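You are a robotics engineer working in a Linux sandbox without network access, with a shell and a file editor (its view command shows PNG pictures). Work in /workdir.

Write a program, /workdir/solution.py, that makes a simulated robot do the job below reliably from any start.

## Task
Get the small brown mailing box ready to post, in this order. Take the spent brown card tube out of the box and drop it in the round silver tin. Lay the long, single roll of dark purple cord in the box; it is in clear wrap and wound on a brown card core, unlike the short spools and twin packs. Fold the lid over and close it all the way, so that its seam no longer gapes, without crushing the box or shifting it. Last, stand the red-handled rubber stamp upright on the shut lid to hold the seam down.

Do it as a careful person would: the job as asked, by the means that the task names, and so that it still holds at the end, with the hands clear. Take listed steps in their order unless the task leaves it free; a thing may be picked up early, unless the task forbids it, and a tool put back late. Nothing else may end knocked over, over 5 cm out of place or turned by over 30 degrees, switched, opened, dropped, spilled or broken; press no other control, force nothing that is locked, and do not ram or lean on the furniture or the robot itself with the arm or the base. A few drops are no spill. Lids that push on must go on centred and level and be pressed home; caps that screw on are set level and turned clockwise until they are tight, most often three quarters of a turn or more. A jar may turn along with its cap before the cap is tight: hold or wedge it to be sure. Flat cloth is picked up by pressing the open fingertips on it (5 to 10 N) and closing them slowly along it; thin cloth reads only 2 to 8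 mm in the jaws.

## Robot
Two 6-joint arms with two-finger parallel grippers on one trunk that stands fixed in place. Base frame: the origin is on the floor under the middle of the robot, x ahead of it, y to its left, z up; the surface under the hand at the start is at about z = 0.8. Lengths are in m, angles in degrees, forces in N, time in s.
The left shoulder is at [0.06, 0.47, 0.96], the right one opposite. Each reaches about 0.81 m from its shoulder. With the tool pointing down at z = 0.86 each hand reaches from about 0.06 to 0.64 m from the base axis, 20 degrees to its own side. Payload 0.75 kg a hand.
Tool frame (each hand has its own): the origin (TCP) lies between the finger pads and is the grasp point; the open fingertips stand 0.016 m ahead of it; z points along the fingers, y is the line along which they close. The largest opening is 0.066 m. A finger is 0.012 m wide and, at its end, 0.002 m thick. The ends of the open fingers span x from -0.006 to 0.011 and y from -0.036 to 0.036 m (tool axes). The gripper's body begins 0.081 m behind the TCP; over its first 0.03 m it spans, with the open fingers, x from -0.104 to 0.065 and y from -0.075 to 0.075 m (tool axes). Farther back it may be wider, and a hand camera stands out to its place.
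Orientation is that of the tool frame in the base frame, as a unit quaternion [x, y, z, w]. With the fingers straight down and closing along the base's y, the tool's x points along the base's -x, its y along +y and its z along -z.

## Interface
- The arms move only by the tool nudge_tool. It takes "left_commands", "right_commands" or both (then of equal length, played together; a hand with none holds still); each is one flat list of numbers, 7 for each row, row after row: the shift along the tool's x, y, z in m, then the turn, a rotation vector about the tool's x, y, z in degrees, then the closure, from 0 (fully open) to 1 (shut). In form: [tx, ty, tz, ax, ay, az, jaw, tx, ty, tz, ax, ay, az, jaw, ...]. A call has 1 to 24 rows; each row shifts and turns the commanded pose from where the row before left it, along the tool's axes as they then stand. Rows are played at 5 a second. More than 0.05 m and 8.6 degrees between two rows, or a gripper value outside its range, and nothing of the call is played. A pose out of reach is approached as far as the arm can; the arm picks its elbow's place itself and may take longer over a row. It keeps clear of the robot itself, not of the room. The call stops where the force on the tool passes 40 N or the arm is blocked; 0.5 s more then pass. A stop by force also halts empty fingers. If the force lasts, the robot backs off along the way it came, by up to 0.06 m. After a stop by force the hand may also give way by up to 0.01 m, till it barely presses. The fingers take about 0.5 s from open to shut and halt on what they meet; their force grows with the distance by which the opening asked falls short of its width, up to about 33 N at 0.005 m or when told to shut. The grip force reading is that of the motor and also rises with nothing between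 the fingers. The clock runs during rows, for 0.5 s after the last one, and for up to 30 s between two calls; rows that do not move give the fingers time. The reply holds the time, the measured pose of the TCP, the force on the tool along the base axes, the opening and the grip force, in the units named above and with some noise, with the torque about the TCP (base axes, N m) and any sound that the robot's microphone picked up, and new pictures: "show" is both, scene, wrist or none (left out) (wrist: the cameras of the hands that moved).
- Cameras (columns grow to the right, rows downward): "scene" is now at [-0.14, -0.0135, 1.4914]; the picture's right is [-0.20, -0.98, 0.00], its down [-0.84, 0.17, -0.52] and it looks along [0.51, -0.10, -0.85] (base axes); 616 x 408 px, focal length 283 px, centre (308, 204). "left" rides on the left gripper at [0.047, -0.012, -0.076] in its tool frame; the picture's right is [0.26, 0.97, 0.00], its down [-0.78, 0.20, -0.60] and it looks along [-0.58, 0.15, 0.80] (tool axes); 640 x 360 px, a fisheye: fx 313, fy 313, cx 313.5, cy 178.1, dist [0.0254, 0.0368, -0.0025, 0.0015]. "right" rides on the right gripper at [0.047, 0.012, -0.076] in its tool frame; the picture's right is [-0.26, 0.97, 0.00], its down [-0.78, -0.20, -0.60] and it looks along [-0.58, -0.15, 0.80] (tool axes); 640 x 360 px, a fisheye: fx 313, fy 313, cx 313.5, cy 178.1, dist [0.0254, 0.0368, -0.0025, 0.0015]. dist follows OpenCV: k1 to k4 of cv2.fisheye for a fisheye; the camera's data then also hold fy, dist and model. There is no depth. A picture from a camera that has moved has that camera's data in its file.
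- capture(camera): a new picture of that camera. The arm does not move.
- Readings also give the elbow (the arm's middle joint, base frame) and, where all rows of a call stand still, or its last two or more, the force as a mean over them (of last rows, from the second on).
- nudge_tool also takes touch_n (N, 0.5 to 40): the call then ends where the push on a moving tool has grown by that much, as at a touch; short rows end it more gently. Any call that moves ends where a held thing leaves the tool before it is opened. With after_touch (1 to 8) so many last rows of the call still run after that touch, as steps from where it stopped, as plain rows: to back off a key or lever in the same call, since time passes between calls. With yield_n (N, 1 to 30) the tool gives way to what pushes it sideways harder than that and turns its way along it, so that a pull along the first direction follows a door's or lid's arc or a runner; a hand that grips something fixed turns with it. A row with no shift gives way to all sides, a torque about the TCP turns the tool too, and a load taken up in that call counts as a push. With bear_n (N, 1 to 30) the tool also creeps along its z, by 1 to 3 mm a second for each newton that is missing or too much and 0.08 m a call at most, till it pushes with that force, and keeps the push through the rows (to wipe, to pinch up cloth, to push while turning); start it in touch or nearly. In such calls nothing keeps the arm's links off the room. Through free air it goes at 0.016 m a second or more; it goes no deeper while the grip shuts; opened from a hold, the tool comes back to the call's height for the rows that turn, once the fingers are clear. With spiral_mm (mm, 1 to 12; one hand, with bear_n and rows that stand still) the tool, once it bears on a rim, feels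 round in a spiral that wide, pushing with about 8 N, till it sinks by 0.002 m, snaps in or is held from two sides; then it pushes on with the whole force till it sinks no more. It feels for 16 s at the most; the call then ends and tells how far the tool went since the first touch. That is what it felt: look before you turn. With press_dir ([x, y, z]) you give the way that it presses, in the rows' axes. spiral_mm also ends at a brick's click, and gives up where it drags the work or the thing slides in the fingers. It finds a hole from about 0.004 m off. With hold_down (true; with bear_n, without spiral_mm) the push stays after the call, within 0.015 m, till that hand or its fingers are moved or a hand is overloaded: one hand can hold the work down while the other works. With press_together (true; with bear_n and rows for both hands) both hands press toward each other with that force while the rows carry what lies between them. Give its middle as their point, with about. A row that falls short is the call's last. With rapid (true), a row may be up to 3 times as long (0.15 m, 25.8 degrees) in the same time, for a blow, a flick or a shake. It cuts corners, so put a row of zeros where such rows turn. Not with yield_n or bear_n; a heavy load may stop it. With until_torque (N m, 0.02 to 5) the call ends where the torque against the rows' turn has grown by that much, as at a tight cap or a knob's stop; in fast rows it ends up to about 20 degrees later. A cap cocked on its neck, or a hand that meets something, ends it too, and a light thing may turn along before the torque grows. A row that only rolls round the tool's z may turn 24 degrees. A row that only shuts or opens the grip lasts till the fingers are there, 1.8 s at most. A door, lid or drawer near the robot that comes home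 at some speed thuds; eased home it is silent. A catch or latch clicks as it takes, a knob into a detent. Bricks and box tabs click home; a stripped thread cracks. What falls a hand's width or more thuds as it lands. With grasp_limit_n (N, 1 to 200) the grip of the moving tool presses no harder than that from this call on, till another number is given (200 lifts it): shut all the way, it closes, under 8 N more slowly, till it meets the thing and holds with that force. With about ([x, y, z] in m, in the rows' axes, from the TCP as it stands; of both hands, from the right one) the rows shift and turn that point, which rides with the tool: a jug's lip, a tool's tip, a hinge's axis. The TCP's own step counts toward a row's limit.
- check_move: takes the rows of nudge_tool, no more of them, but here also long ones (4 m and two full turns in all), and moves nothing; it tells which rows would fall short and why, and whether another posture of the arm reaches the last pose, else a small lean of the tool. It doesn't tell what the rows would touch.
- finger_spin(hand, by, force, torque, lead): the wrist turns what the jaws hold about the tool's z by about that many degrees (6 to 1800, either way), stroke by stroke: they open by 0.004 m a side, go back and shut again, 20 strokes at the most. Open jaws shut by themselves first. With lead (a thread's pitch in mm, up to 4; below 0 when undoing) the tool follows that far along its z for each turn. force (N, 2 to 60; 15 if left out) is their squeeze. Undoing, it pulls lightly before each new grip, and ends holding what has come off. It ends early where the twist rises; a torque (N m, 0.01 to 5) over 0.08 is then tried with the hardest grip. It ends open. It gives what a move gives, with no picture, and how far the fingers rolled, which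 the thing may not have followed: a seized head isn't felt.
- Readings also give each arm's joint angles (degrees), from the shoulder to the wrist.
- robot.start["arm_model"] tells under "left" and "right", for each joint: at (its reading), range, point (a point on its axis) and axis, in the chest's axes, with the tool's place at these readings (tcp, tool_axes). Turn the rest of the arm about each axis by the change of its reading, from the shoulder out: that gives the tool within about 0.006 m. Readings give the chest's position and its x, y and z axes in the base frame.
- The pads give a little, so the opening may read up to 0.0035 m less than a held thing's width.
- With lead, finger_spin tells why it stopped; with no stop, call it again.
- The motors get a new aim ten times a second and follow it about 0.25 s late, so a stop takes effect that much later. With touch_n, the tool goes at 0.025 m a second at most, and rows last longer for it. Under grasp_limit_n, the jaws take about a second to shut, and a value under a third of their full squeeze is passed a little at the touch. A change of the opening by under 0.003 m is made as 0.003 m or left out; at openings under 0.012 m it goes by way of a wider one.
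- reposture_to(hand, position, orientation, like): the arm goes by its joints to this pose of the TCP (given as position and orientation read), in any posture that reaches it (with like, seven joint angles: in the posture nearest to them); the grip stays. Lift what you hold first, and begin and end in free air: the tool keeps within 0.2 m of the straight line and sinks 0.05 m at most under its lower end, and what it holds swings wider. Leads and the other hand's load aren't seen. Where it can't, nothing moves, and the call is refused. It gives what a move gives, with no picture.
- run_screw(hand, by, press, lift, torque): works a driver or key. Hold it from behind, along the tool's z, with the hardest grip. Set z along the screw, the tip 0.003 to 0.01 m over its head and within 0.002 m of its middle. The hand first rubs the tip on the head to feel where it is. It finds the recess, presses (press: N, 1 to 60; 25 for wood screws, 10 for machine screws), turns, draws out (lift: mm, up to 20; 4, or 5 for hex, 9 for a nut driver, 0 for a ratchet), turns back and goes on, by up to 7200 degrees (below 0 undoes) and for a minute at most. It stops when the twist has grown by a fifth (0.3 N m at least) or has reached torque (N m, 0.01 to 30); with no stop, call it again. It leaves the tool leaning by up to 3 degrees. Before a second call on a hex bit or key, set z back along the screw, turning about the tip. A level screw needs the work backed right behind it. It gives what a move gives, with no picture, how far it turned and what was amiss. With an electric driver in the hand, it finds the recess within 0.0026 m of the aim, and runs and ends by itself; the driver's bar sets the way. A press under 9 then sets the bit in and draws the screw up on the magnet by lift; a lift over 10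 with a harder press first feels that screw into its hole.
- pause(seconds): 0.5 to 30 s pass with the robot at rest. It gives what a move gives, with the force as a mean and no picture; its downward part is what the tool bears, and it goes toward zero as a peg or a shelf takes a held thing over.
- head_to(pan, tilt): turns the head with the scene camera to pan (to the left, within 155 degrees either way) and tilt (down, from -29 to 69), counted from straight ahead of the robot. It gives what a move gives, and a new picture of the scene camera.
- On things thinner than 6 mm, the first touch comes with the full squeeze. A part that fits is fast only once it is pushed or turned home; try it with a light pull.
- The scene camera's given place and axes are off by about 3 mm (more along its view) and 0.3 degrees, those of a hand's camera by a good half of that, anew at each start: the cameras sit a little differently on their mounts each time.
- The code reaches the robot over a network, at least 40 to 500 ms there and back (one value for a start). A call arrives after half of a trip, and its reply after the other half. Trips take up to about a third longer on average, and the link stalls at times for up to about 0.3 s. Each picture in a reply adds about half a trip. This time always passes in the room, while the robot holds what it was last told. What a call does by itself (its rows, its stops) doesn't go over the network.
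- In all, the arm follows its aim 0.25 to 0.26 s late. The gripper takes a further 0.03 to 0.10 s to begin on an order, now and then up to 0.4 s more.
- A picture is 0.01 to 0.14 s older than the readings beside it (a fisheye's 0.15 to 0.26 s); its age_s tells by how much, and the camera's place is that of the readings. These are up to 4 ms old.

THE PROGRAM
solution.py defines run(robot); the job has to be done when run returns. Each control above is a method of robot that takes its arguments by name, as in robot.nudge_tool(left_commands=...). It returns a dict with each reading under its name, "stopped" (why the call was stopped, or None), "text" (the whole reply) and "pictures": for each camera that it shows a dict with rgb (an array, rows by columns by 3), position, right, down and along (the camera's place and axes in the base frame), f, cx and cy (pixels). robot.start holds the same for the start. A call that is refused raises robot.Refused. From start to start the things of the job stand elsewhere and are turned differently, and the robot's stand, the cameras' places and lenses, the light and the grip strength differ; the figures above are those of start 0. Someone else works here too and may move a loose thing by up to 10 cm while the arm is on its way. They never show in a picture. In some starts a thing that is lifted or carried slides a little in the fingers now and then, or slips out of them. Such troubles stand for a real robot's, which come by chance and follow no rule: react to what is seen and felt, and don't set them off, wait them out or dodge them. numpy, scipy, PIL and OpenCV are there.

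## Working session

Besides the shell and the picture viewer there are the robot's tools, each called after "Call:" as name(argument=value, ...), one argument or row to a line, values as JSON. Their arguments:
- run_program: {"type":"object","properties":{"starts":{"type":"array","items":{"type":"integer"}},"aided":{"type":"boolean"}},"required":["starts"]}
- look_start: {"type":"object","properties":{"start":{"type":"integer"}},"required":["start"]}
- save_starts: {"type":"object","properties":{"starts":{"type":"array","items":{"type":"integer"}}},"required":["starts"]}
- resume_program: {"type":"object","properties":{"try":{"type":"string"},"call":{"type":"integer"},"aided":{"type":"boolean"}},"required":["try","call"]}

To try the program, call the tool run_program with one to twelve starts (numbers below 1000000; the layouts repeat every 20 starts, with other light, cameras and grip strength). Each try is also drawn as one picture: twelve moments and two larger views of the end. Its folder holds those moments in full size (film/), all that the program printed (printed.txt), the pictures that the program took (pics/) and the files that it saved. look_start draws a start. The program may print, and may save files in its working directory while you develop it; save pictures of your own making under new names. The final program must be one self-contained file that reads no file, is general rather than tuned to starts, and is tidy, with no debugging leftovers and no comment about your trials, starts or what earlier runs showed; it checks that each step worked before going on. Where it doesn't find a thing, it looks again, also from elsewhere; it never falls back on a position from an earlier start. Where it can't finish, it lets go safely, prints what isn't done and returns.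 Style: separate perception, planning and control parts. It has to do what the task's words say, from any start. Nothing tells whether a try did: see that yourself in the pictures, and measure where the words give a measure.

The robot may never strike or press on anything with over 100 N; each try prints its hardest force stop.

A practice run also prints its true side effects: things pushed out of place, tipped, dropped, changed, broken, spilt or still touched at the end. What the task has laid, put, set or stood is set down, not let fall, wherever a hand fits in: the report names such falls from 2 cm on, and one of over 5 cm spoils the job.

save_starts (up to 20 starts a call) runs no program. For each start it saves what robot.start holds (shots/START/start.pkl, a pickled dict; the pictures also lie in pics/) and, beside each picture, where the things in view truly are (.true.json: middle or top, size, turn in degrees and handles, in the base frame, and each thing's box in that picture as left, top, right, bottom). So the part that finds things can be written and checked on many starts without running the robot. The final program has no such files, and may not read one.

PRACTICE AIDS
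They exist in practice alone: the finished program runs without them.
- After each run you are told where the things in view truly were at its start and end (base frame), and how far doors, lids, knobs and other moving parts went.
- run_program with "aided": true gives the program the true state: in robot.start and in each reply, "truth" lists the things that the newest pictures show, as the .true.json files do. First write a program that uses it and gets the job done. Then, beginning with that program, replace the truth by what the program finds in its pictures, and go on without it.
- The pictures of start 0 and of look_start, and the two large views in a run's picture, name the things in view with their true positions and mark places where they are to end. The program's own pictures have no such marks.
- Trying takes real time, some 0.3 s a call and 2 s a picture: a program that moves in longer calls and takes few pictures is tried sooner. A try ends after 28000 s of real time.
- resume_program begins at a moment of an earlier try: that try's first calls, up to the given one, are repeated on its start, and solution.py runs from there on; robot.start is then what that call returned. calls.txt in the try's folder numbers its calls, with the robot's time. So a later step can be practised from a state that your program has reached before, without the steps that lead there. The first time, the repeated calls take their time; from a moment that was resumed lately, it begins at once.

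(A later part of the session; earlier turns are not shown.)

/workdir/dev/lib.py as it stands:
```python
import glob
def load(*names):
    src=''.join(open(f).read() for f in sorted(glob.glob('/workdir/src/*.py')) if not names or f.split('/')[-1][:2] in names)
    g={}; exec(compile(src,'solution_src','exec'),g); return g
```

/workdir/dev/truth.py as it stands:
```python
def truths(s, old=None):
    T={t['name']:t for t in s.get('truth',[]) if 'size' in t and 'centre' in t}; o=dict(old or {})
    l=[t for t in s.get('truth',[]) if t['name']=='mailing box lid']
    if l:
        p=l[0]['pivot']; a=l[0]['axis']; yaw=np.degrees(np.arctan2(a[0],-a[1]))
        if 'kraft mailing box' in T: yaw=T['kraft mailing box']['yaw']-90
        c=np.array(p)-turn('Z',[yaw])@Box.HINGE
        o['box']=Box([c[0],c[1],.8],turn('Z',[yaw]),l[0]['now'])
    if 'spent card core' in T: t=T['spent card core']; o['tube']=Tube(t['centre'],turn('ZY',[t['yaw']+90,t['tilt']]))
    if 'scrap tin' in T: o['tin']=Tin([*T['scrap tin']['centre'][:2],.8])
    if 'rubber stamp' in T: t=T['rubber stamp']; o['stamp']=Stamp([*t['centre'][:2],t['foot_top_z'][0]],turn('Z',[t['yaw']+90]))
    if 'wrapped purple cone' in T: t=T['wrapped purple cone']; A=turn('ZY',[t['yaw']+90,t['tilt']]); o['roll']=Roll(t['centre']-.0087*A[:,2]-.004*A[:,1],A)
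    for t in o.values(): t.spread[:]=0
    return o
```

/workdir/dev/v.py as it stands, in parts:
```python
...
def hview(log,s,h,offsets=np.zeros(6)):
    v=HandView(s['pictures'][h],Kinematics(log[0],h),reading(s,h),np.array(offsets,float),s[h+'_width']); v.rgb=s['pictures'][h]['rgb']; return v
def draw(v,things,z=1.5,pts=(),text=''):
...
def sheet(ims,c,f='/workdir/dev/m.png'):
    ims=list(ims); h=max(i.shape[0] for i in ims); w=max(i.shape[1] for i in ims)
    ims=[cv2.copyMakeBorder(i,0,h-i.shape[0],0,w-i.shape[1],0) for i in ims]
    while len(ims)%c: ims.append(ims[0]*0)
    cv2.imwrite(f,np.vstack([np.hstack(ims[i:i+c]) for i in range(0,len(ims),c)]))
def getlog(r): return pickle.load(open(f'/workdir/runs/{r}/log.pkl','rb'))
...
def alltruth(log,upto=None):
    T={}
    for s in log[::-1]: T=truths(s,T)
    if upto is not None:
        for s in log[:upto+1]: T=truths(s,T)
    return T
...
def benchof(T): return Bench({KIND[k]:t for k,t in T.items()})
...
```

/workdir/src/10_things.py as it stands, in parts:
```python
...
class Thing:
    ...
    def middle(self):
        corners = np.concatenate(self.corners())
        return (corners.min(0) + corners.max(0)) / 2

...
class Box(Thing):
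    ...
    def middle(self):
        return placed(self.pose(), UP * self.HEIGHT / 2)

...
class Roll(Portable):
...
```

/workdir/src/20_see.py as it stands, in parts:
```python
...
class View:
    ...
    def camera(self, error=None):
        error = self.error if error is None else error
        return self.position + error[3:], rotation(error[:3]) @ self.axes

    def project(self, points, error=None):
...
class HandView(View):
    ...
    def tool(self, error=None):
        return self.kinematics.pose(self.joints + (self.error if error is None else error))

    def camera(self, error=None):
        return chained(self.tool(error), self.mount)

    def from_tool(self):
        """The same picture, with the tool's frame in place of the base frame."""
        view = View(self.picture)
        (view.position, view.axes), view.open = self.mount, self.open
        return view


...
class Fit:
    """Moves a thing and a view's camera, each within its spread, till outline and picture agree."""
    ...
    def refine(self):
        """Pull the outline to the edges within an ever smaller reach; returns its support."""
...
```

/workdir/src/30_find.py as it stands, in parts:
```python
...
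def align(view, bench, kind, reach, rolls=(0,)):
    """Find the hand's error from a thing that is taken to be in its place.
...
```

View /workdir/runs/012_start1/film.png

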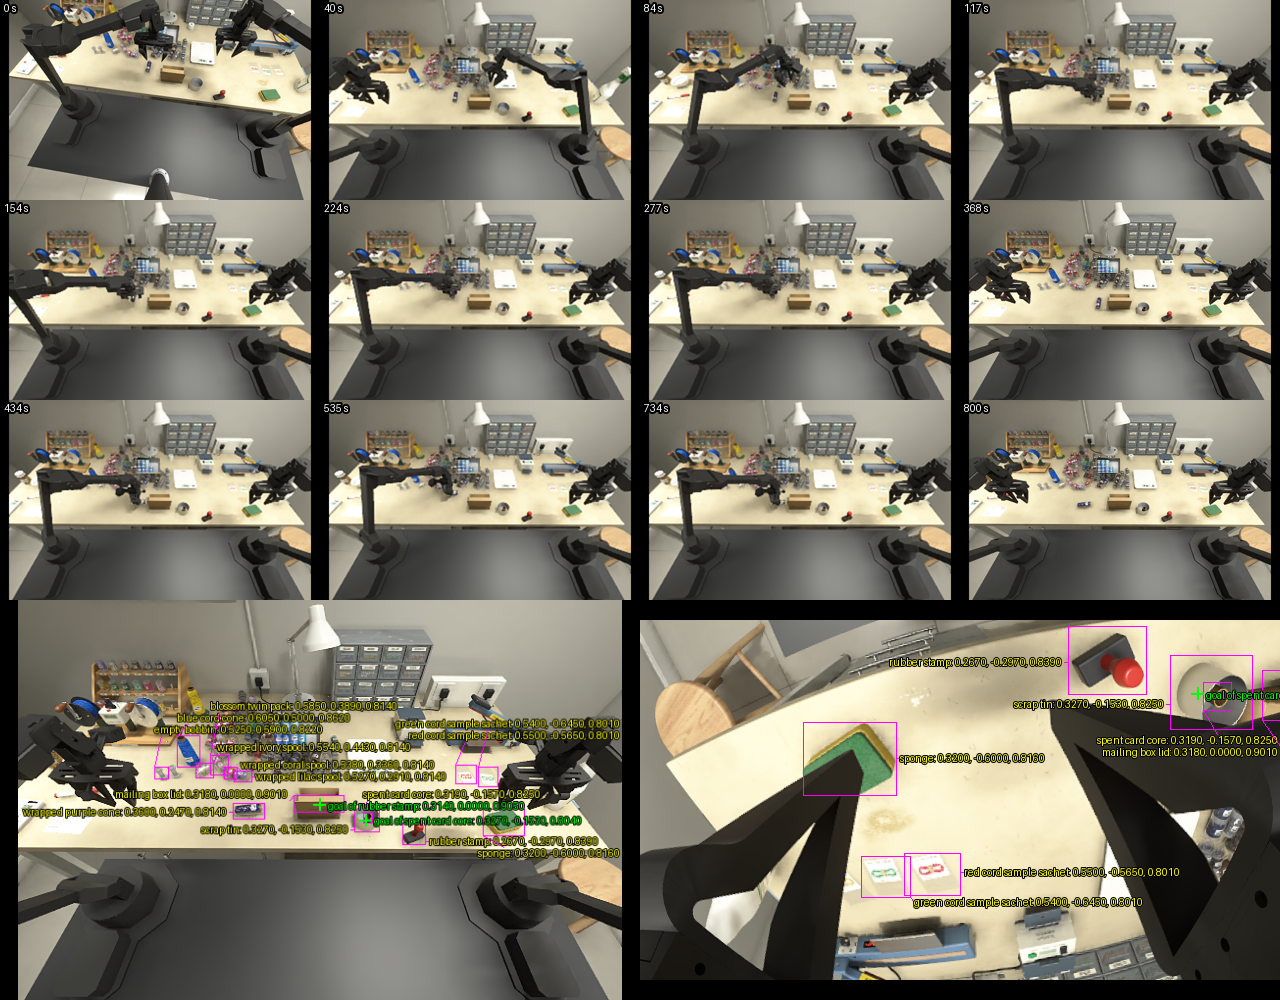

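```bash
cd /workdir/dev; cat > q1.py <<'E'
from v import *
log=getlog('012_start1')
for i in list(range(29,59)):
    s=log[i]; t=[t for t in s.get('truth',[]) if t['name']=='wrapped purple cone']
    print(i,s['call'][0],{k:v for k,v in s['call'][1].items() if 'commands' not in k},np.round(s['left_position'],4),s['left_width'],s['left_finger_force'],np.round(s['left_force']),t and {k:t[0][k] for k in ('centre','size','yaw','tilt')})
ims=[]
for i in (32,34,42,52,58,67):
    v=hview(log,log[i],'left'); ims.append(draw(v,[],1,text=str(i)))
sheet(ims,2)
E
python3 q1.py
```

```text
29 nudge_tool {'show': 'wrist'} [0.424  0.1686 0.9055] 0.066 0.1 [ 11. -11.  -2.] {'centre': [0.444, 0.176, 0.815], 'size': [0.046, 0.033, 0.108], 'yaw': -90.0, 'tilt': 91}
30 nudge_tool {'show': 'none'} [0.3844 0.1679 0.9157] 0.066 0.0 [ 11. -11.  -2.] {'centre': [0.444, 0.176, 0.815], 'size': [0.046, 0.033, 0.108], 'yaw': -90.0, 'tilt': 91}
31 nudge_tool {'show': 'none'} [0.3679 0.1671 0.8915] 0.066 0.1 [ 2. -2.  6.] {'centre': [0.444, 0.176, 0.815], 'size': [0.046, 0.033, 0.108], 'yaw': -90.0, 'tilt': 91}
32 nudge_tool {'show': 'wrist'} [0.3677 0.1673 0.89  ] 0.066 0.1 [ 0. -1.  6.] {'centre': [0.444, 0.176, 0.815], 'size': [0.046, 0.033, 0.108], 'yaw': -90.0, 'tilt': 91}
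33 nudge_tool {'show': 'none'} [0.4248 0.172  0.8573] 0.066 0.0 [-10.   8.   2.] {'centre': [0.444, 0.176, 0.815], 'size': [0.046, 0.033, 0.108], 'yaw': -90.0, 'tilt': 91}
34 nudge_tool {'show': 'wrist'} [0.4253 0.1721 0.8574] 0.066 0.0 [-8.  8.  3.] {'centre': [0.444, 0.176, 0.815], 'size': [0.046, 0.033, 0.108], 'yaw': -90.0, 'tilt': 91}
35 nudge_tool {'show': 'none'} [0.427  0.1725 0.8401] 0.066 0.0 [ 1. -2.  5.] {'centre': [0.444, 0.176, 0.815], 'size': [0.046, 0.033, 0.108], 'yaw': -90.0, 'tilt': 91}
36 nudge_tool {'show': 'none'} [0.4359 0.1706 0.8193] 0.066 0.0 [-10.   8.   5.] {'centre': [0.444, 0.176, 0.815], 'size': [0.046, 0.033, 0.108], 'yaw': -90.0, 'tilt': 91}
37 nudge_tool {'show': 'none'} [0.4363 0.1711 0.8188] 0.066 0.1 [ 7. -9.  8.] {'centre': [0.444, 0.176, 0.815], 'size': [0.046, 0.033, 0.108], 'yaw': -90.0, 'tilt': 91}
38 nudge_tool {'show': 'none'} [0.4361 0.1712 0.8187] 0.0658 0.1 [ 6. -8.  9.] {'centre': [0.444, 0.176, 0.815], 'size': [0.046, 0.033, 0.108], 'yaw': -90.0, 'tilt': 91}
39 nudge_tool {'show': 'none', 'grasp_limit_n': 12.0} [0.4366 0.1802 0.818 ] 0.0407 11.3 [ 4. -0. 12.] {'centre': [0.444, 0.18, 0.814], 'size': [0.046, 0.033, 0.108], 'yaw': -89.0, 'tilt': 91}
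40 nudge_tool {'show': 'none'} [0.4349 0.1817 0.835 ] 0.0407 10.8 [-1.  1. -9.] {'centre': [0.442, 0.182, 0.831], 'size': [0.046, 0.033, 0.108], 'yaw': -88.0, 'tilt': 91}
41 nudge_tool {'show': 'none'} [0.4385 0.1825 0.8365] 0.0407 10.8 [ 4. -5. -5.] {'centre': [0.445, 0.183, 0.833], 'size': [0.046, 0.033, 0.108], 'yaw': -90.0, 'tilt': 91}
42 nudge_tool {'show': 'wrist'} [0.4386 0.1825 0.8367] 0.0407 10.8 [ 5. -6. -5.] {'centre': [0.446, 0.183, 0.833], 'size': [0.046, 0.033, 0.108], 'yaw': -90.0, 'tilt': 91}
43 nudge_tool {'show': 'none'} [0.4399 0.1862 0.8352] 0.0407 10.8 [ 12. -10.  -6.] {'centre': [0.447, 0.186, 0.832], 'size': [0.046, 0.033, 0.108], 'yaw': -94.0, 'tilt': 86}
44 nudge_tool {'show': 'none'} [0.4442 0.1818 0.8373] 0.0407 10.6 [-9.  8.  3.] {'centre': [0.452, 0.181, 0.834], 'size': [0.046, 0.033, 0.108], 'yaw': -95.0, 'tilt': 85}
45 nudge_tool {'show': 'none'} [0.4448 0.1832 0.8328] 0.0407 10.7 [-2.  2.  3.] {'centre': [0.452, 0.183, 0.83], 'size': [0.046, 0.033, 0.108], 'yaw': -94.0, 'tilt': 86}
46 nudge_tool {'show': 'none'} [0.4396 0.1879 0.8277] 0.0407 11.5 [-1.  1.  3.] {'centre': [0.447, 0.188, 0.825], 'size': [0.046, 0.033, 0.108], 'yaw': -94.0, 'tilt': 86}
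47 nudge_tool {'show': 'none', 'bear_n': 3, 'press_dir': [0.3772769495883909, -0.02830948489376138, 0.9256676921953841]} [0.441  0.1883 0.8188] 0.0405 10.2 [-1. -0.  8.] {'centre': [0.449, 0.188, 0.815], 'size': [0.046, 0.033, 0.108], 'yaw': -94.0, 'tilt': 90}
48 nudge_tool {'show': 'none', 'grasp_limit_n': 15.0} [0.4416 0.1894 0.8188] 0.052 0.1 [ 1. -1.  4.] {'centre': [0.448, 0.188, 0.814], 'size': [0.046, 0.033, 0.108], 'yaw': -94.0, 'tilt': 91}
49 nudge_tool {'show': 'none'} [0.4396 0.1912 0.8446] 0.0524 0.1 [ 0.  1. -9.] {'centre': [0.448, 0.188, 0.814], 'size': [0.046, 0.033, 0.108], 'yaw': -94.0, 'tilt': 91}
50 nudge_tool {'show': 'none'} [0.4408 0.2394 0.8898] 0.0524 0.0 [-0. -1. -9.] {'centre': [0.448, 0.188, 0.814], 'size': [0.046, 0.033, 0.108], 'yaw': -94.0, 'tilt': 91}
51 nudge_tool {'show': 'none', 'grasp_limit_n': 15.0} [0.441  0.239  0.8903] 0.066 0.1 [ 2. -3. -6.] {'centre': [0.448, 0.188, 0.814], 'size': [0.046, 0.033, 0.108], 'yaw': -94.0, 'tilt': 91}
52 nudge_tool {'show': 'wrist'} [0.4412 0.2389 0.8907] 0.066 0.0 [ 4. -3. -6.] {'centre': [0.448, 0.188, 0.814], 'size': [0.046, 0.033, 0.108], 'yaw': -94.0, 'tilt': 91}
53 nudge_tool {'show': 'none'} [0.3728 0.1655 0.8873] 0.066 0.1 [  9. -11.  -2.] {'centre': [0.448, 0.188, 0.814], 'size': [0.046, 0.033, 0.108], 'yaw': -94.0, 'tilt': 91}
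54 nudge_tool {'show': 'none'} [0.3726 0.1655 0.8874] 0.066 0.1 [ 10. -11.  -2.] {'centre': [0.448, 0.188, 0.814], 'size': [0.046, 0.033, 0.108], 'yaw': -94.0, 'tilt': 91}
55 nudge_tool {'show': 'wrist'} [0.3725 0.1656 0.8874] 0.066 0.1 [ 10. -11.  -3.] {'centre': [0.448, 0.188, 0.814], 'size': [0.046, 0.033, 0.108], 'yaw': -94.0, 'tilt': 91}
56 nudge_tool {'show': 'none'} [0.4263 0.1901 0.863 ] 0.066 0.0 [ 2. -2.  6.] {'centre': [0.448, 0.188, 0.814], 'size': [0.046, 0.033, 0.108], 'yaw': -94.0, 'tilt': 91}
57 nudge_tool {'show': 'none'} [0.4263 0.1901 0.8575] 0.066 0.0 [-6.  6.  4.] {'centre': [0.448, 0.188, 0.814], 'size': [0.046, 0.033, 0.108], 'yaw': -94.0, 'tilt': 91}
58 nudge_tool {'show': 'wrist'} [0.4264 0.1899 0.8574] 0.066 0.0 [-5.  6.  4.] {'centre': [0.448, 0.188, 0.814], 'size': [0.046, 0.033, 0.108], 'yaw': -94.0, 'tilt': 91}
```

View /workdir/dev/m.png

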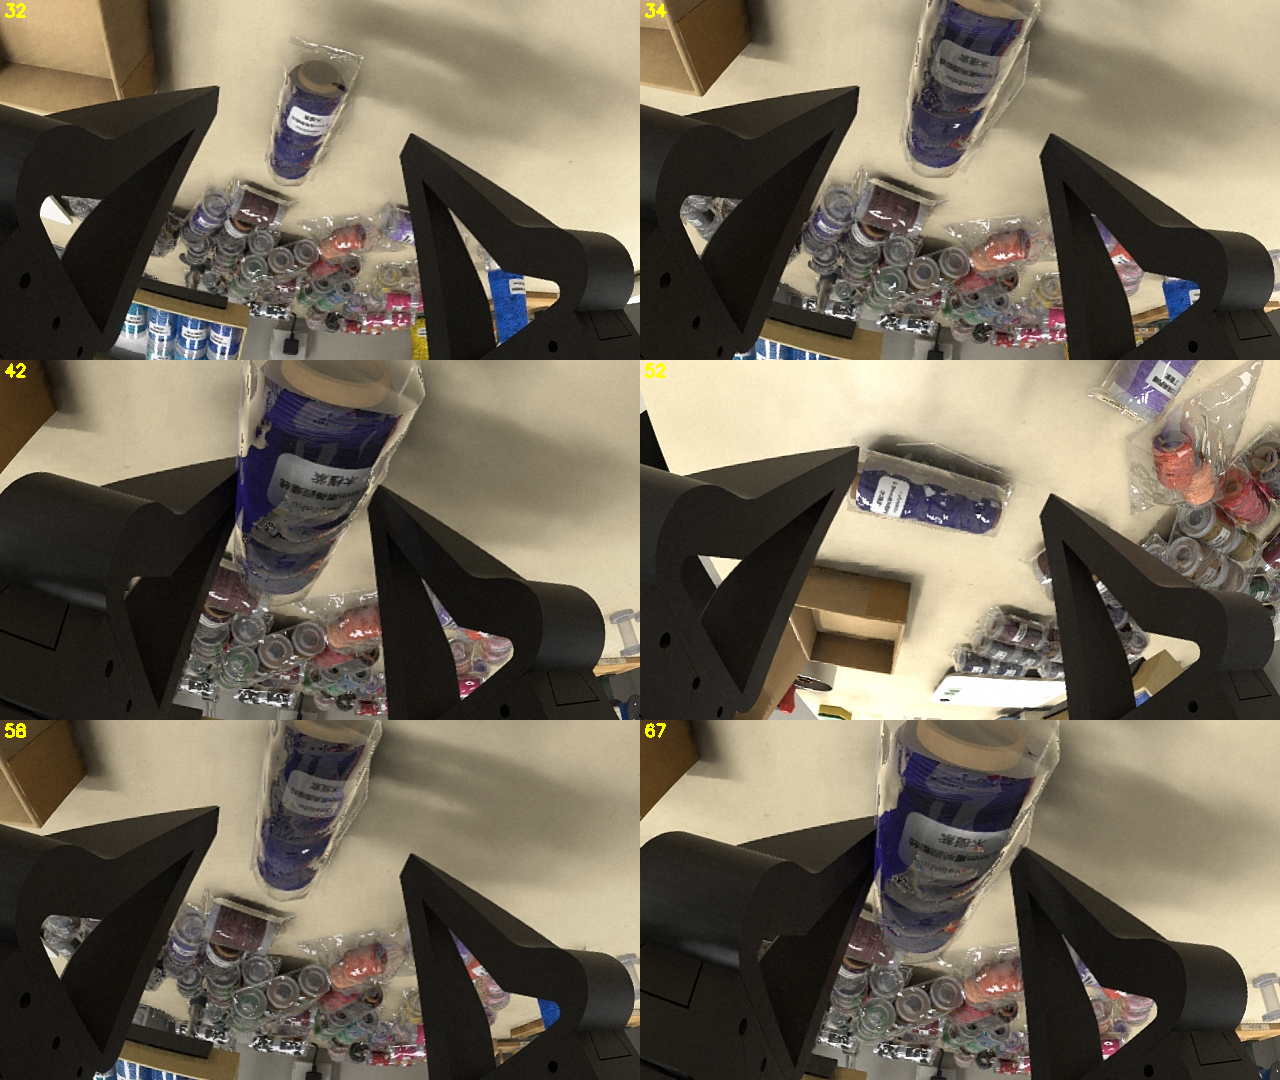

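```bash
cd /workdir/dev; cat > q2.py <<'E'
from v import *
import glob
ims=[]
for r in ['012_start1']+sorted(x.split('/')[-2] for x in glob.glob('/workdir/runs/00[6-9]*/log.pkl')+glob.glob('/workdir/runs/010*/log.pkl')):
  log=getlog(r)
  for i,s in enumerate(log[:60] if r[:3]=='012' else log):
    for h in ('left','right'):
      if i and h in s['pictures'] and 'truth' in s:
        B=benchof(alltruth(log,i)); v=hview(log,s,h); 
        if Box not in B: continue
        d=np.linalg.norm(B[Box].middle()-v.camera()[0]); px=v.project(B[Box].middle())
        if not(0.17<d<.32 and 200<px[0]<440 and 30<px[1]<260): continue
        v.spread=np.array([1.2,1.2,1.5,2,2,3.]); S=align(v,B,Box,.03,(-8,-4,0,4,8))
        if S.rating<.5: continue
        v.error=S.error; t=S.thing; t.spread=np.array([.001,.001,0,0,0,2,20]); sup=Fit(v,t).refine()
        print(r,i,h,'d%.2f'%d,'true %.1f est %.1f'%(B[Box].angle,t.angle),'%.2f'%sup,(Rotation.from_matrix(v.tool()[1]@np.diag([-1.,1,-1])).as_euler('ZYX',degrees=True)*[1,-1,1]).round(),flush=True)
        if r[:3]=='012': ims.append(draw(v,[t],1.5))
sheet(ims[:2],1)
E
timeout 500 python3 q2.py
```

```text
012_start1 5 right d0.25 true 110.0 est 108.9 0.93 [118.  17.   1.]
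012_start1 27 left d0.26 true 110.1 est 103.8 0.84 [-117.    9.   -0.]
006_start0 5 right d0.28 true 110.0 est 110.9 0.99 [88. 21. -0.]
006_start0 6 right d0.23 true 110.0 est 110.0 0.89 [86. 30.  1.]
006_start0 7 right d0.24 true 110.0 est 110.3 0.87 [85. 45.  3.]
006_start0 8 right d0.26 true 110.0 est 109.3 0.86 [111.  29.   0.]
006_start0 9 right d0.27 true 110.0 est 109.9 0.97 [57. 20. 11.]
006_start0 10 right d0.29 true 110.0 est 101.3 0.81 [57. 16. 14.]
006_start0 11 right d0.26 true 110.0 est 109.7 0.93 [136.  26. -19.]
006_start0 12 right d0.27 true 110.0 est 110.0 0.82 [15. -2. 31.]
006_start0 13 right d0.23 true 110.0 est 110.5 0.93 [87. 30.  1.]
006_start0 26 left d0.28 true 110.0 est 111.4 0.97 [-88.  19.  -1.]
006_start0 27 left d0.23 true 110.0 est 110.9 0.95 [-87.  29.  -2.]
006_start0 28 left d0.24 true 110.0 est 110.5 0.94 [-86.  44.  -5.]
006_start0 29 left d0.26 true 110.0 est 107.5 0.77 [-112.   29.   -2.]
006_start0 30 left d0.27 true 110.0 est 110.3 0.96 [-57.  18. -11.]
006_start0 31 left d0.29 true 110.0 est 100.8 0.82 [-58.  14. -15.]
006_start0 32 left d0.26 true 110.0 est 108.7 0.90 [-137.   25.   17.]
006_start0 33 left d0.27 true 110.0 est 110.0 0.86 [-18.  -2. -30.]
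006_start0 34 left d0.23 true 110.0 est 110.8 0.95 [-87.  29.  -3.]
006_start1 5 right d0.28 true 110.0 est 111.0 1.00 [90. 20.  0.]
006_start1 6 right d0.23 true 110.0 est 110.3 0.94 [89. 30.  1.]
006_start1 7 right d0.24 true 110.0 est 109.8 0.85 [89. 44.  1.]
006_start1 8 right d0.26 true 110.0 est 108.7 0.82 [115.  30.  -1.]
006_start1 9 right d0.27 true 110.0 est 110.1 0.97 [59. 19. 11.]
006_start1 10 right d0.29 true 110.0 est 111.7 0.84 [61. 16. 13.]
006_start1 11 right d0.26 true 110.0 est 109.3 0.96 [140.  25. -20.]
006_start1 12 right d0.27 true 110.0 est 110.0 0.86 [19.  1. 30.]
006_start1 13 right d0.23 true 110.0 est 110.4 0.95 [89. 30.  1.]
006_start1 26 left d0.28 true 110.0 est 110.9 0.94 [-90.  21.   1.]
006_start1 27 left d0.23 true 110.0 est 110.3 0.92 [-90.  30.   0.]
006_start1 28 left d0.24 true 110.0 est 110.2 0.91 [-90.  45.  -0.]
006_start1 29 left d0.26 true 110.0 est 107.2 0.81 [-115.   30.    1.]
006_start1 30 left d0.27 true 110.0 est 110.2 0.97 [-60.  20. -10.]
006_start1 31 left d0.29 true 110.0 est 115.6 0.80 [-59.  16. -15.]
006_start1 32 left d0.26 true 110.0 est 109.4 0.94 [-140.   25.   20.]
006_start1 33 left d0.27 true 110.0 est 110.0 0.87 [-19.   0. -30.]
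006_start1 34 left d0.23 true 110.0 est 110.5 0.93 [-90.  30.  -0.]
006_start2 5 right d0.28 true 110.0 est 111.0 1.00 [90. 20.  0.]
006_start2 6 right d0.23 true 110.0 est 110.3 0.95 [89. 30.  1.]
006_start2 7 right d0.24 true 110.0 est 109.9 0.85 [88. 45.  2.]
006_start2 8 right d0.26 true 110.0 est 108.6 0.86 [115.  30.  -0.]
006_start2 9 right d0.27 true 110.0 est 110.5 0.96 [60. 19. 11.]
006_start2 10 right d0.29 true 110.0 est 113.2 0.86 [62. 16. 12.]
006_start2 11 right d0.26 true 110.0 est 109.5 0.95 [139.  25. -19.]
006_start2 12 right d0.27 true 110.0 est 110.0 0.79 [20. -0. 30.]
006_start2 13 right d0.23 true 110.0 est 109.8 0.94 [88. 29.  2.]
006_start2 26 left d0.28 true 110.0 est 111.3 0.95 [-89.  22.   1.]
006_start2 27 left d0.23 true 110.0 est 111.1 0.84 [-88.  32.  -1.]
006_start2 28 left d0.24 true 110.0 est 110.7 0.81 [-86.  46.  -3.]
006_start2 29 left d0.26 true 110.0 est 108.8 0.77 [-113.   30.    1.]
006_start2 30 left d0.27 true 110.0 est 110.7 0.91 [-58.  20. -10.]
006_start2 31 left d0.29 true 110.0 est 108.1 0.78 [-60.  18. -14.]
006_start2 32 left d0.26 true 110.0 est 110.1 0.91 [-138.   26.   20.]
006_start2 33 left d0.27 true 110.0 est 110.0 0.87 [-17.  -0. -31.]
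006_start2 34 left d0.23 true 110.0 est 111.3 0.94 [-88.  31.  -1.]
006_start5 5 right d0.28 true 110.0 est 110.6 0.89 [96. 19. -5.]
006_start5 6 right d0.23 true 110.0 est 110.3 0.94 [97. 29. -5.]
006_start5 7 right d0.24 true 110.0 est 110.2 0.99 [98. 43. -5.]
006_start5 8 right d0.26 true 110.0 est 109.6 0.96 [121.  27.  -5.]
006_start5 9 right d0.26 true 110.0 est 110.6 0.94 [67. 21.  6.]
006_start5 10 right d0.29 true 110.0 est 100.9 0.91 [62. 17. 11.]
006_start5 11 right d0.26 true 110.0 est 108.9 0.98 [144.  21. -22.]
006_start5 12 right d0.23 true 110.0 est 110.2 0.96 [97. 29. -5.]
006_start5 25 left d0.28 true 110.0 est 111.4 0.92 [-91.  20.   1.]
006_start5 26 left d0.23 true 110.0 est 111.6 0.95 [-90.  30.  -0.]
006_start5 27 left d0.24 true 110.0 est 111.1 0.84 [-89.  46.  -0.]
006_start5 28 left d0.26 true 110.0 est 106.7 0.82 [-115.   30.    1.]
006_start5 29 left d0.27 true 110.0 est 110.0 0.97 [-58.  20. -12.]
006_start5 30 left d0.29 true 110.0 est 101.0 0.91 [-58.  14. -14.]
006_start5 31 left d0.26 true 110.0 est 109.9 0.88 [-140.   25.   20.]
006_start5 32 left d0.27 true 110.0 est 110.0 0.88 [-20.  -0. -29.]
006_start5 33 left d0.23 true 110.0 est 111.6 0.93 [-90.  31.   0.]
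007_start0 3 right d0.26 true 110.0 est 111.0 1.00 [88. 21.  0.]
007_start0 18 left d0.26 true 115.0 est 115.5 0.94 [-88.  19.  -2.]
007_start0 32 left d0.25 true 115.0 est 115.1 0.87 [-102.   20.    3.]
008_start0 3 right d0.26 true 110.0 est 111.4 1.00 [88. 21.  0.]
008_start0 17 right d0.27 true 110.1 est 111.3 1.00 [93. 20. -1.]
008_start0 27 left d0.26 true 113.3 est 112.9 0.97 [-87.  19.  -2.]
008_start0 52 left d0.27 true 115.0 est 114.8 0.97 [-87.  20.  -0.]
008_start5 3 right d0.26 true 110.0 est 110.7 0.93 [96. 20. -5.]
008_start5 17 right d0.27 true 110.1 est 110.9 1.00 [92. 21. -1.]
008_start5 27 left d0.32 true 114.7 est 114.7 0.93 [-91.  19.   1.]
008_start5 49 left d0.30 true 115.0 est 114.7 0.82 [-98.  22.   1.]
009_start0 3 left d0.26 true 115.0 est 114.5 0.93 [-87.  18.  -2.]
009_start0 13 left d0.23 true 96.6 est 96.3 0.91 [-41.  25.  -0.]
009_start0 27 left d0.26 true -0.0 est -1.3 0.73 [-88.  19.  -1.]
009_start0 29 left d0.26 true -0.0 est -1.4 0.77 [-89.  19.  -1.]
010_start0 3 right d0.26 true -0.0 est -1.0 0.94 [86. 19.  0.]
010_start0 42 right d0.28 true -0.0 est -0.2 0.90 [92. 25. -1.]
```

```bash
cd /workdir; cut -c1-190 runs/012_start1/out.txt | tail -n +150 | grep -v -e settle -e ' grip' -e ' rise' -e 'bear_down' | awk 'NR>25' | head -90
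```

```text
 155 find  => S(0.90 Roll[0.3817 0.1384 0.8151] z[ 1.    0.04 -0.  ]) d[ 1. -1.  1.] e[-0.1 -0.6 -0.9  0.1  2.1 -1.4] 1s
 155 plan_move  => T(17.6 left ([0.386 0.138 0.825] <2,-22,0>) -> ([0.384 0.007 0.829] <96,-21,16>) Box) 0s
 156 travel left ([0.384 0.138 0.917] <2,-22,0>) => None 0s
 157 find  => S(0.80 Roll[0.3764 0.144  0.8152] z[ 1.   -0.01 -0.  ]) d[ 0. -0.  0.] e[-0.1 -0.5 -0.8  0.1  2.3 -1.4] 1s
 157 plan_move  => T(17.5 left ([0.381 0.144 0.825] <-1,-22,0>) -> ([0.384 0.007 0.829] <96,-21,16>) Box) 0s
 158 travel left ([0.396 0.144 0.862] <-1,-22,0>) => None 0s
 159 align  => S(0.79 Roll[0.3766 0.1439 0.8152] z[ 1.   -0.01 -0.  ]) d[-3.  1.  3.] e[-0.1 -0.7 -0.7 -0.   3.3 -1.4] 0s
 165 pick left Roll ([0.381 0.144 0.825] <-1,-22,0>) 0.018 => True 0s
 167 travel left ([0.385 0.008 0.888] <96,-21,16>) => None 0s
 168 find_in_hand Roll[ 0.0002 -0.      0.0141] z[-0.93  0.   -0.38] => S(0.88 Roll[ 0.0004 -0.0002  0.0131] z[-0.99 -0.02 -0.15]) 1s
 168 align  => S(0.18 Box[0.3836 0.0029] yaw -1.2 lid 98.0) d[-4.  3.  0.] e[-0.4 -0.7 -0.7  1.2  3.5 -1.9] 0s
 169 find  => S(0.93 Box[0.385  0.0037] yaw 0.4 lid 111.4) 0s
 169 unmoved Box => True 0s
 170 travel left ([0.385 0.005 0.888] <93,-8,16>) => None 0s
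 171 find_in_hand Roll[ 0.0004 -0.0002  0.0131] z[-0.99 -0.02 -0.15] => S(0.87 Roll[ 0.0003 -0.      0.0071] z[-1.   -0.02  0.03]) 1s
 171 align  => S(0.37 Box[0.3835 0.0029] yaw 0.0 lid 107.2) d[-5. -1.  2.] e[-0.3 -0.6 -0.7 -0.6  2.9 -1.5] 0s
 172 find  => S(0.94 Box[0.385  0.0035] yaw 0.3 lid 111.4) 0s
 172 unmoved Box => True 0s
 172 put left <96,-21,16> => False 3s
 173 travel left ([0.38  0.144 0.84 ] <97,2,0>) => None 0s
 174 find_in_hand Roll[ 0.0003 -0.      0.0071] z[-1.   -0.02  0.03] => S(0.84 Roll[ 0.0009 -0.0005  0.01  ] z[-1.   -0.05  0.03]) 1s
 180 lower left ([0.379 0.144 0.825] <99,2,0>) => False 0s
 181 travel left ([0.379 0.144 0.843] <99,2,0>) => None 0s
 182 find_in_hand Roll[ 0.0009 -0.0005  0.01  ] z[-1.   -0.05  0.03] => S(0.95 Roll[ 0.0011 -0.0016  0.0103] z[-1.   -0.02 -0.02]) 1s
 188 lower left ([0.378 0.145 0.825] <97,-1,0>) => False 0s
 189 travel left ([0.378 0.145 0.843] <97,-1,0>) => None 0s
 190 find_in_hand Roll[ 0.0011 -0.0016  0.0103] z[-1.   -0.02 -0.02] => S(0.99 Roll[ 0.0013 -0.0017  0.0104] z[-1.   -0.02 -0.06]) 1s
 196 lower left ([0.378 0.145 0.826] <97,-4,0>) => False 0s
 197 travel left ([0.378 0.145 0.844] <97,-4,0>) => None 0s
 198 find_in_hand Roll[ 0.0013 -0.0017  0.0104] z[-1.   -0.02 -0.06] => S(0.85 Roll[ 0.0016 -0.002   0.0102] z[-1.   -0.03 -0.05]) 1s
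 202 lower left ([0.378 0.145 0.825] <98,-3,0>) => False 0s
 203 travel left ([0.378 0.145 0.843] <98,-3,0>) => None 0s
 204 find_in_hand Roll[ 0.0016 -0.002   0.0102] z[-1.   -0.03 -0.05] => S(0.96 Roll[ 0.001  -0.0017  0.0109] z[-1.   -0.01 -0.06]) 1s
 208 lower left ([0.378 0.145 0.826] <97,-4,0>) => False 0s
 208 put left <94,-8,16> => False 4s
 208 put left <97,-3,0> => False 0s
 210 travel left ([0.278 0.145 0.844] <97,-4,0>) => None 0s
 211 find_in_hand Roll[ 0.001  -0.0017  0.0109] z[-1.   -0.01 -0.06] => S(0.99 Roll[ 0.0008 -0.0015  0.0098] z[-1.   -0.02 -0.06]) 1s
 215 lower left ([0.278 0.145 0.825] <97,-3,0>) => False 0s
 216 travel left ([0.278 0.145 0.843] <97,-3,0>) => None 0s
 217 find_in_hand Roll[ 0.0008 -0.0015  0.0098] z[-1.   -0.02 -0.06] => S(1.00 Roll[ 0.0008 -0.0015  0.0097] z[-1.   -0.   -0.07]) 1s
 221 lower left ([0.278 0.145 0.825] <96,-4,0>) => False 0s
 222 travel left ([0.278 0.145 0.843] <96,-4,0>) => None 0s
 223 find_in_hand Roll[ 0.0008 -0.0015  0.0097] z[-1.   -0.   -0.07] => S(0.99 Roll[ 0.0012 -0.0015  0.009 ] z[-1.   -0.01 -0.06]) 1s
 229 lower left ([0.278 0.145 0.824] <96,-3,0>) => False 0s
 230 travel left ([0.278 0.145 0.842] <96,-3,0>) => None 0s
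 231 find_in_hand Roll[ 0.0012 -0.0015  0.009 ] z[-1.   -0.01 -0.06] => S(1.00 Roll[ 0.0015 -0.0016  0.0092] z[-1.   -0.01 -0.06]) 1s
 237 lower left ([0.278 0.146 0.824] <97,-4,0>) => False 0s
 238 travel left ([0.278 0.146 0.842] <97,-4,0>) => None 0s
 239 find_in_hand Roll[ 0.0015 -0.0016  0.0092] z[-1.   -0.01 -0.06] => S(1.00 Roll[ 0.0014 -0.0014  0.0091] z[-1.   -0.01 -0.06]) 1s
 245 lower left ([0.278 0.145 0.824] <97,-4,0>) => False 0s
 245 put left <97,-3,0> => False 4s
 247 travel left ([0.458 0.205 0.842] <97,-4,1>) => None 0s
 248 find_in_hand Roll[ 0.0014 -0.0014  0.0091] z[-1.   -0.01 -0.06] => S(0.91 Roll[ 0.0009 -0.001   0.0108] z[-1.   -0.04 -0.05]) 1s
 254 lower left ([0.459 0.205 0.826] <98,-3,1>) => False 0s
 255 travel left ([0.459 0.205 0.844] <98,-3,1>) => None 0s
 256 find_in_hand Roll[ 0.0009 -0.001   0.0108] z[-1.   -0.04 -0.05] => S(0.91 Roll[ 0.001  -0.0013  0.009 ] z[-1.   -0.01 -0.05]) 1s
 262 lower left ([0.459 0.205 0.824] <97,-3,1>) => False 0s
 263 travel left ([0.459 0.205 0.842] <97,-3,1>) => None 0s
 264 find_in_hand Roll[ 0.001  -0.0013  0.009 ] z[-1.   -0.01 -0.05] => S(0.95 Roll[ 0.0016 -0.0019  0.0084] z[-1.   -0.02 -0.04]) 1s
 270 lower left ([0.458 0.205 0.824] <97,-2,1>) => False 0s
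 271 travel left ([0.458 0.205 0.842] <97,-2,1>) => None 0s
 272 find_in_hand Roll[ 0.0016 -0.0019  0.0084] z[-1.   -0.02 -0.04] => S(0.92 Roll[ 0.0011 -0.002   0.0083] z[-1.   -0.02 -0.05]) 1s
 278 lower left ([0.458 0.205 0.823] <97,-3,1>) => False 0s
 279 travel left ([0.458 0.205 0.841] <97,-3,1>) => None 0s
 280 find_in_hand Roll[ 0.0011 -0.002   0.0083] z[-1.   -0.02 -0.05] => S(0.87 Roll[ 0.0002 -0.0026  0.0066] z[-1.   -0.04  0.02]) 1s
 286 lower left ([0.457 0.203 0.822] <98,1,1>) => False 0s
 286 put left <96,-2,1> => False 4s
Stopped: there is no room to set the roll of cord down.
 287 travel left ([0.457 0.205 0.84 ] <98,1,0>) => None 0s
 288 find_in_hand Roll[ 0.0002 -0.0026  0.0066] z[-1.   -0.04  0.02] => S(0.94 Roll[ 0.0015 -0.0013  0.009 ] z[-1.   -0.01 -0.02]) 1s
 294 lower left ([0.459 0.207 0.824] <97,-1,1>) => False 0s
 295 travel left ([0.459 0.207 0.842] <97,-1,1>) => None 0s
 296 find_in_hand Roll[ 0.0015 -0.0013  0.009 ] z[-1.   -0.01 -0.02] => S(0.91 Roll[ 0.0008 -0.0018  0.0073] z[-1.   -0.03  0.04]) 1s
 302 lower left ([0.458 0.205 0.823] <98,2,0>) => False 0s
 303 travel left ([0.458 0.205 0.841] <98,2,0>) => None 0s
 304 find_in_hand Roll[ 0.0008 -0.0018  0.0073] z[-1.   -0.03  0.04] => S(0.91 Roll[ 0.0007 -0.0017  0.0086] z[-1.   -0.01  0.  ]) 1s
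 310 lower left ([0.458 0.206 0.824] <96,0,1>) => False 0s
 311 travel left ([0.458 0.206 0.842] <96,0,1>) => None 0s
 312 find_in_hand Roll[ 0.0007 -0.0017  0.0086] z[-1.   -0.01  0.  ] => S(0.99 Roll[ 0.0012 -0.0021  0.0075] z[-1.   -0.02 -0.02]) 1s
 318 lower left ([0.458 0.206 0.823] <97,-1,1>) => False 0s
 319 travel left ([0.458 0.206 0.841] <97,-1,1>) => None 0s
 320 find_in_hand Roll[ 0.0012 -0.0021  0.0075] z[-1.   -0.02 -0.02] => S(0.92 Roll[ 0.0011 -0.0022  0.0069] z[-1.   -0.03 -0.  ]) 1s
 326 lower left ([0.458 0.206 0.822] <98,0,1>) => False 0s
 326 put left <98,2,0> => False 4s
 327 travel left ([0.458 0.306 0.84 ] <98,0,1>) => None 0s
 328 find_in_hand Roll[ 0.0011 -0.0022  0.0069] z[-1.   -0.03 -0.  ] => S(0.94 Roll[ 0.0012 -0.0017  0.0096] z[-1.    0.   -0.07]) 1s
 332 lower left ([0.458 0.307 0.825] <96,-4,1>) => False 0s
 333 travel left ([0.458 0.307 0.843] <96,-4,1>) => None 0s
 334 find_in_hand Roll[ 0.0012 -0.0017  0.0096] z[-1.    0.   -0.07] => S(0.99 Roll[ 0.0008 -0.0011  0.0096] z[-1.    0.01 -0.06]) 1s
```

```bash
cd /workdir; grep -E '^(!| +)(1[6-8][0-9]) ' runs/012_start1/out.txt | cut -c1-190 | grep -v -e find -e align | head -50; cd dev; cat > q1.py <<'E'
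from v import *
log=getlog('012_start1')
for i in list(range(159,182)):
    s=log[i]; t=[t for t in s.get('truth',[]) if t['name']=='wrapped purple cone']
    print(i,s['call'][0],{k:v for k,v in s['call'][1].items() if 'commands' not in k and k!='press_dir'},np.round(s['left_position'],4),s['left_width'],np.round(s['left_force']),t and {k:t[0][k] for k in ('centre','yaw','tilt')},s['stopped'])
ims=[]
for i in (159,168,171,174):
    v=hview(log,log[i],'left'); 
    nm,r,(k,st,ax),e=log[i]['seen'][0]; t=Roll(); t.state,t.axes=st,ax
    if nm=='find_in_hand': rgb=v.rgb; v=v.from_tool(); v.rgb=rgb
    else: v.error=e
    ims.append(draw(v,[t],1,text=str(i)))
sheet(ims,2)
E
python3 q1.py
```

```text
 160 settle left ([0.39  0.144 0.849] <-1,-22,0>) => True at [0.3886 0.1438 0.8485] w0.066 F[ 6. -5.  3.] 0s
 163 settle left ([0.381 0.144 0.825] <-1,-22,0>) => True at [0.3811 0.1427 0.8291] w0.066 F[ 12. -10.  18.] 0s
 164 grip left 0 12.000 => None at [0.3819 0.1514 0.8283] w0.041 F[-7. 11. 17.] 0s
 165 rise left 0.025 => True at [0.3804 0.1534 0.8405] w0.033 F[ 6. -5. -6.] 0s
 165 pick left Roll ([0.381 0.144 0.825] <-1,-22,0>) 0.018 => True 0s
 167 travel left ([0.385 0.008 0.888] <96,-21,16>) => None 0s
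 169 unmoved Box => True 0s
 170 travel left ([0.385 0.005 0.888] <93,-8,16>) => None 0s
 172 unmoved Box => True 0s
 172 put left <96,-21,16> => False 3s
 173 travel left ([0.38  0.144 0.84 ] <97,2,0>) => None 0s
 178 settle left ([0.379 0.144 0.835] <99,2,0>) => True at [0.3808 0.1436 0.8371] w0.033 F[ 7. -1. 17.] 0s
 179 bear_down left 0.012 3 => None at [0.3738 0.1451 0.8369] w0.033 F[-1.  2.  8.] 0s
 180 lower left ([0.379 0.144 0.825] <99,2,0>) => False 0s
 181 travel left ([0.379 0.144 0.843] <99,2,0>) => None 0s
 186 settle left ([0.378 0.145 0.835] <97,-1,0>) => True at [0.3787 0.1439 0.8377] w0.033 F[-5.  4. 14.] 0s
 187 bear_down left 0.012 3 => None at [0.3789 0.1441 0.8378] w0.033 F[-10.   8.  10.] 0s
 188 lower left ([0.378 0.145 0.825] <97,-1,0>) => False 0s
 189 travel left ([0.378 0.145 0.843] <97,-1,0>) => None 0s
159 nudge_tool {'show': 'wrist'} [0.398  0.1428 0.8501] 0.0658 [ 0. -1.  4.] {'centre': [0.39, 0.147, 0.814], 'yaw': -91.0, 'tilt': 91} None
160 nudge_tool {'show': 'none'} [0.3935 0.1411 0.8363] 0.0658 [ 6. -5.  3.] {'centre': [0.39, 0.147, 0.814], 'yaw': -91.0, 'tilt': 91} None
161 nudge_tool {'show': 'none'} [0.3855 0.1402 0.8169] 0.066 [12. -7. 14.] {'centre': [0.39, 0.147, 0.814], 'yaw': -91.0, 'tilt': 91} None
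162 nudge_tool {'show': 'none'} [0.3856 0.1404 0.8171] 0.066 [ 14. -10.  15.] {'centre': [0.39, 0.147, 0.814], 'yaw': -91.0, 'tilt': 91} None
163 nudge_tool {'show': 'none'} [0.3858 0.1405 0.8172] 0.0658 [ 12. -10.  18.] {'centre': [0.39, 0.147, 0.814], 'yaw': -91.0, 'tilt': 91} None
164 nudge_tool {'show': 'none', 'grasp_limit_n': 12.0} [0.3865 0.1492 0.8163] 0.0412 [-7. 11. 17.] {'centre': [0.39, 0.15, 0.814], 'yaw': -92.0, 'tilt': 91} None
165 nudge_tool {'show': 'none'} [0.3851 0.151  0.8284] 0.0334 [ 6. -5. -6.] {'centre': [0.388, 0.155, 0.819], 'yaw': -90.0, 'tilt': 95} None
166 nudge_tool {'show': 'none'} [0.3906 0.0589 1.0063] 0.0306 [-17.  17.  -6.] {'centre': [0.387, 0.064, 0.994], 'yaw': -31.0, 'tilt': 94} None
167 nudge_tool {'show': 'none'} [0.3865 0.0076 0.8794] 0.0306 [ 3. -3.  5.] {'centre': [0.379, 0.009, 0.867], 'yaw': 4.0, 'tilt': 96} None
168 nudge_tool {'show': 'wrist'} [0.3864 0.0076 0.8789] 0.0306 [ 3. -2.  5.] {'centre': [0.379, 0.009, 0.867], 'yaw': 4.0, 'tilt': 96} None
169 head_to {'pan': 0, 'tilt': 52} [0.386  0.0076 0.8781] 0.0306 [0. 0. 4.] {'centre': [0.378, 0.01, 0.866], 'yaw': 4.0, 'tilt': 96} None
170 nudge_tool {'show': 'none'} [0.3882 0.0019 0.8799] 0.0306 [-19.  22.  -3.] {'centre': [0.381, 0.006, 0.869], 'yaw': -3.0, 'tilt': 83} None
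171 nudge_tool {'show': 'wrist'} [0.3882 0.0018 0.8799] 0.0306 [-17.  21.  -2.] {'centre': [0.381, 0.006, 0.869], 'yaw': -3.0, 'tilt': 83} None
172 head_to {'pan': 0, 'tilt': 52} [0.3882 0.0016 0.8799] 0.0306 [-16.  17.  -1.] {'centre': [0.381, 0.006, 0.869], 'yaw': -3.0, 'tilt': 83} None
173 nudge_tool {'show': 'none'} [0.3842 0.1423 0.8385] 0.0308 [ 1. -1. 11.] {'centre': [0.379, 0.148, 0.827], 'yaw': -4.0, 'tilt': 76} None
174 nudge_tool {'show': 'wrist'} [0.3844 0.1428 0.8373] 0.0308 [-0.  1. 11.] {'centre': [0.379, 0.149, 0.825], 'yaw': -2.0, 'tilt': 79} None
175 nudge_tool {'show': 'none'} [0.3838 0.1426 0.8376] 0.0308 [-2.  5.  9.] {'centre': [0.379, 0.149, 0.825], 'yaw': -1.0, 'tilt': 79} None
176 nudge_tool {'show': 'none'} [0.3846 0.1417 0.8347] 0.0315 [ 6. -3. 18.] {'centre': [0.38, 0.148, 0.824], 'yaw': 0.0, 'tilt': 80} None
177 nudge_tool {'show': 'none'} [0.3842 0.1417 0.8316] 0.0327 [ 2.  4. 17.] {'centre': [0.379, 0.148, 0.823], 'yaw': 2.0, 'tilt': 82} None
178 nudge_tool {'show': 'none'} [0.3825 0.1422 0.8296] 0.0334 [ 7. -1. 17.] {'centre': [0.378, 0.148, 0.822], 'yaw': 3.0, 'tilt': 83} None
179 nudge_tool {'show': 'none', 'bear_n': 3} [0.3755 0.1437 0.8293] 0.0334 [-1.  2.  8.] {'centre': [0.371, 0.15, 0.822], 'yaw': 2.0, 'tilt': 83} None
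180 nudge_tool {'show': 'none'} [0.3777 0.1427 0.833 ] 0.0327 [-9.  8. -2.] {'centre': [0.373, 0.149, 0.824], 'yaw': 2.0, 'tilt': 82} None
181 nudge_tool {'show': 'none'} [0.3776 0.1435 0.8311] 0.0327 [ 11. -12.   4.] {'centre': [0.372, 0.149, 0.822], 'yaw': 3.0, 'tilt': 83} None
```

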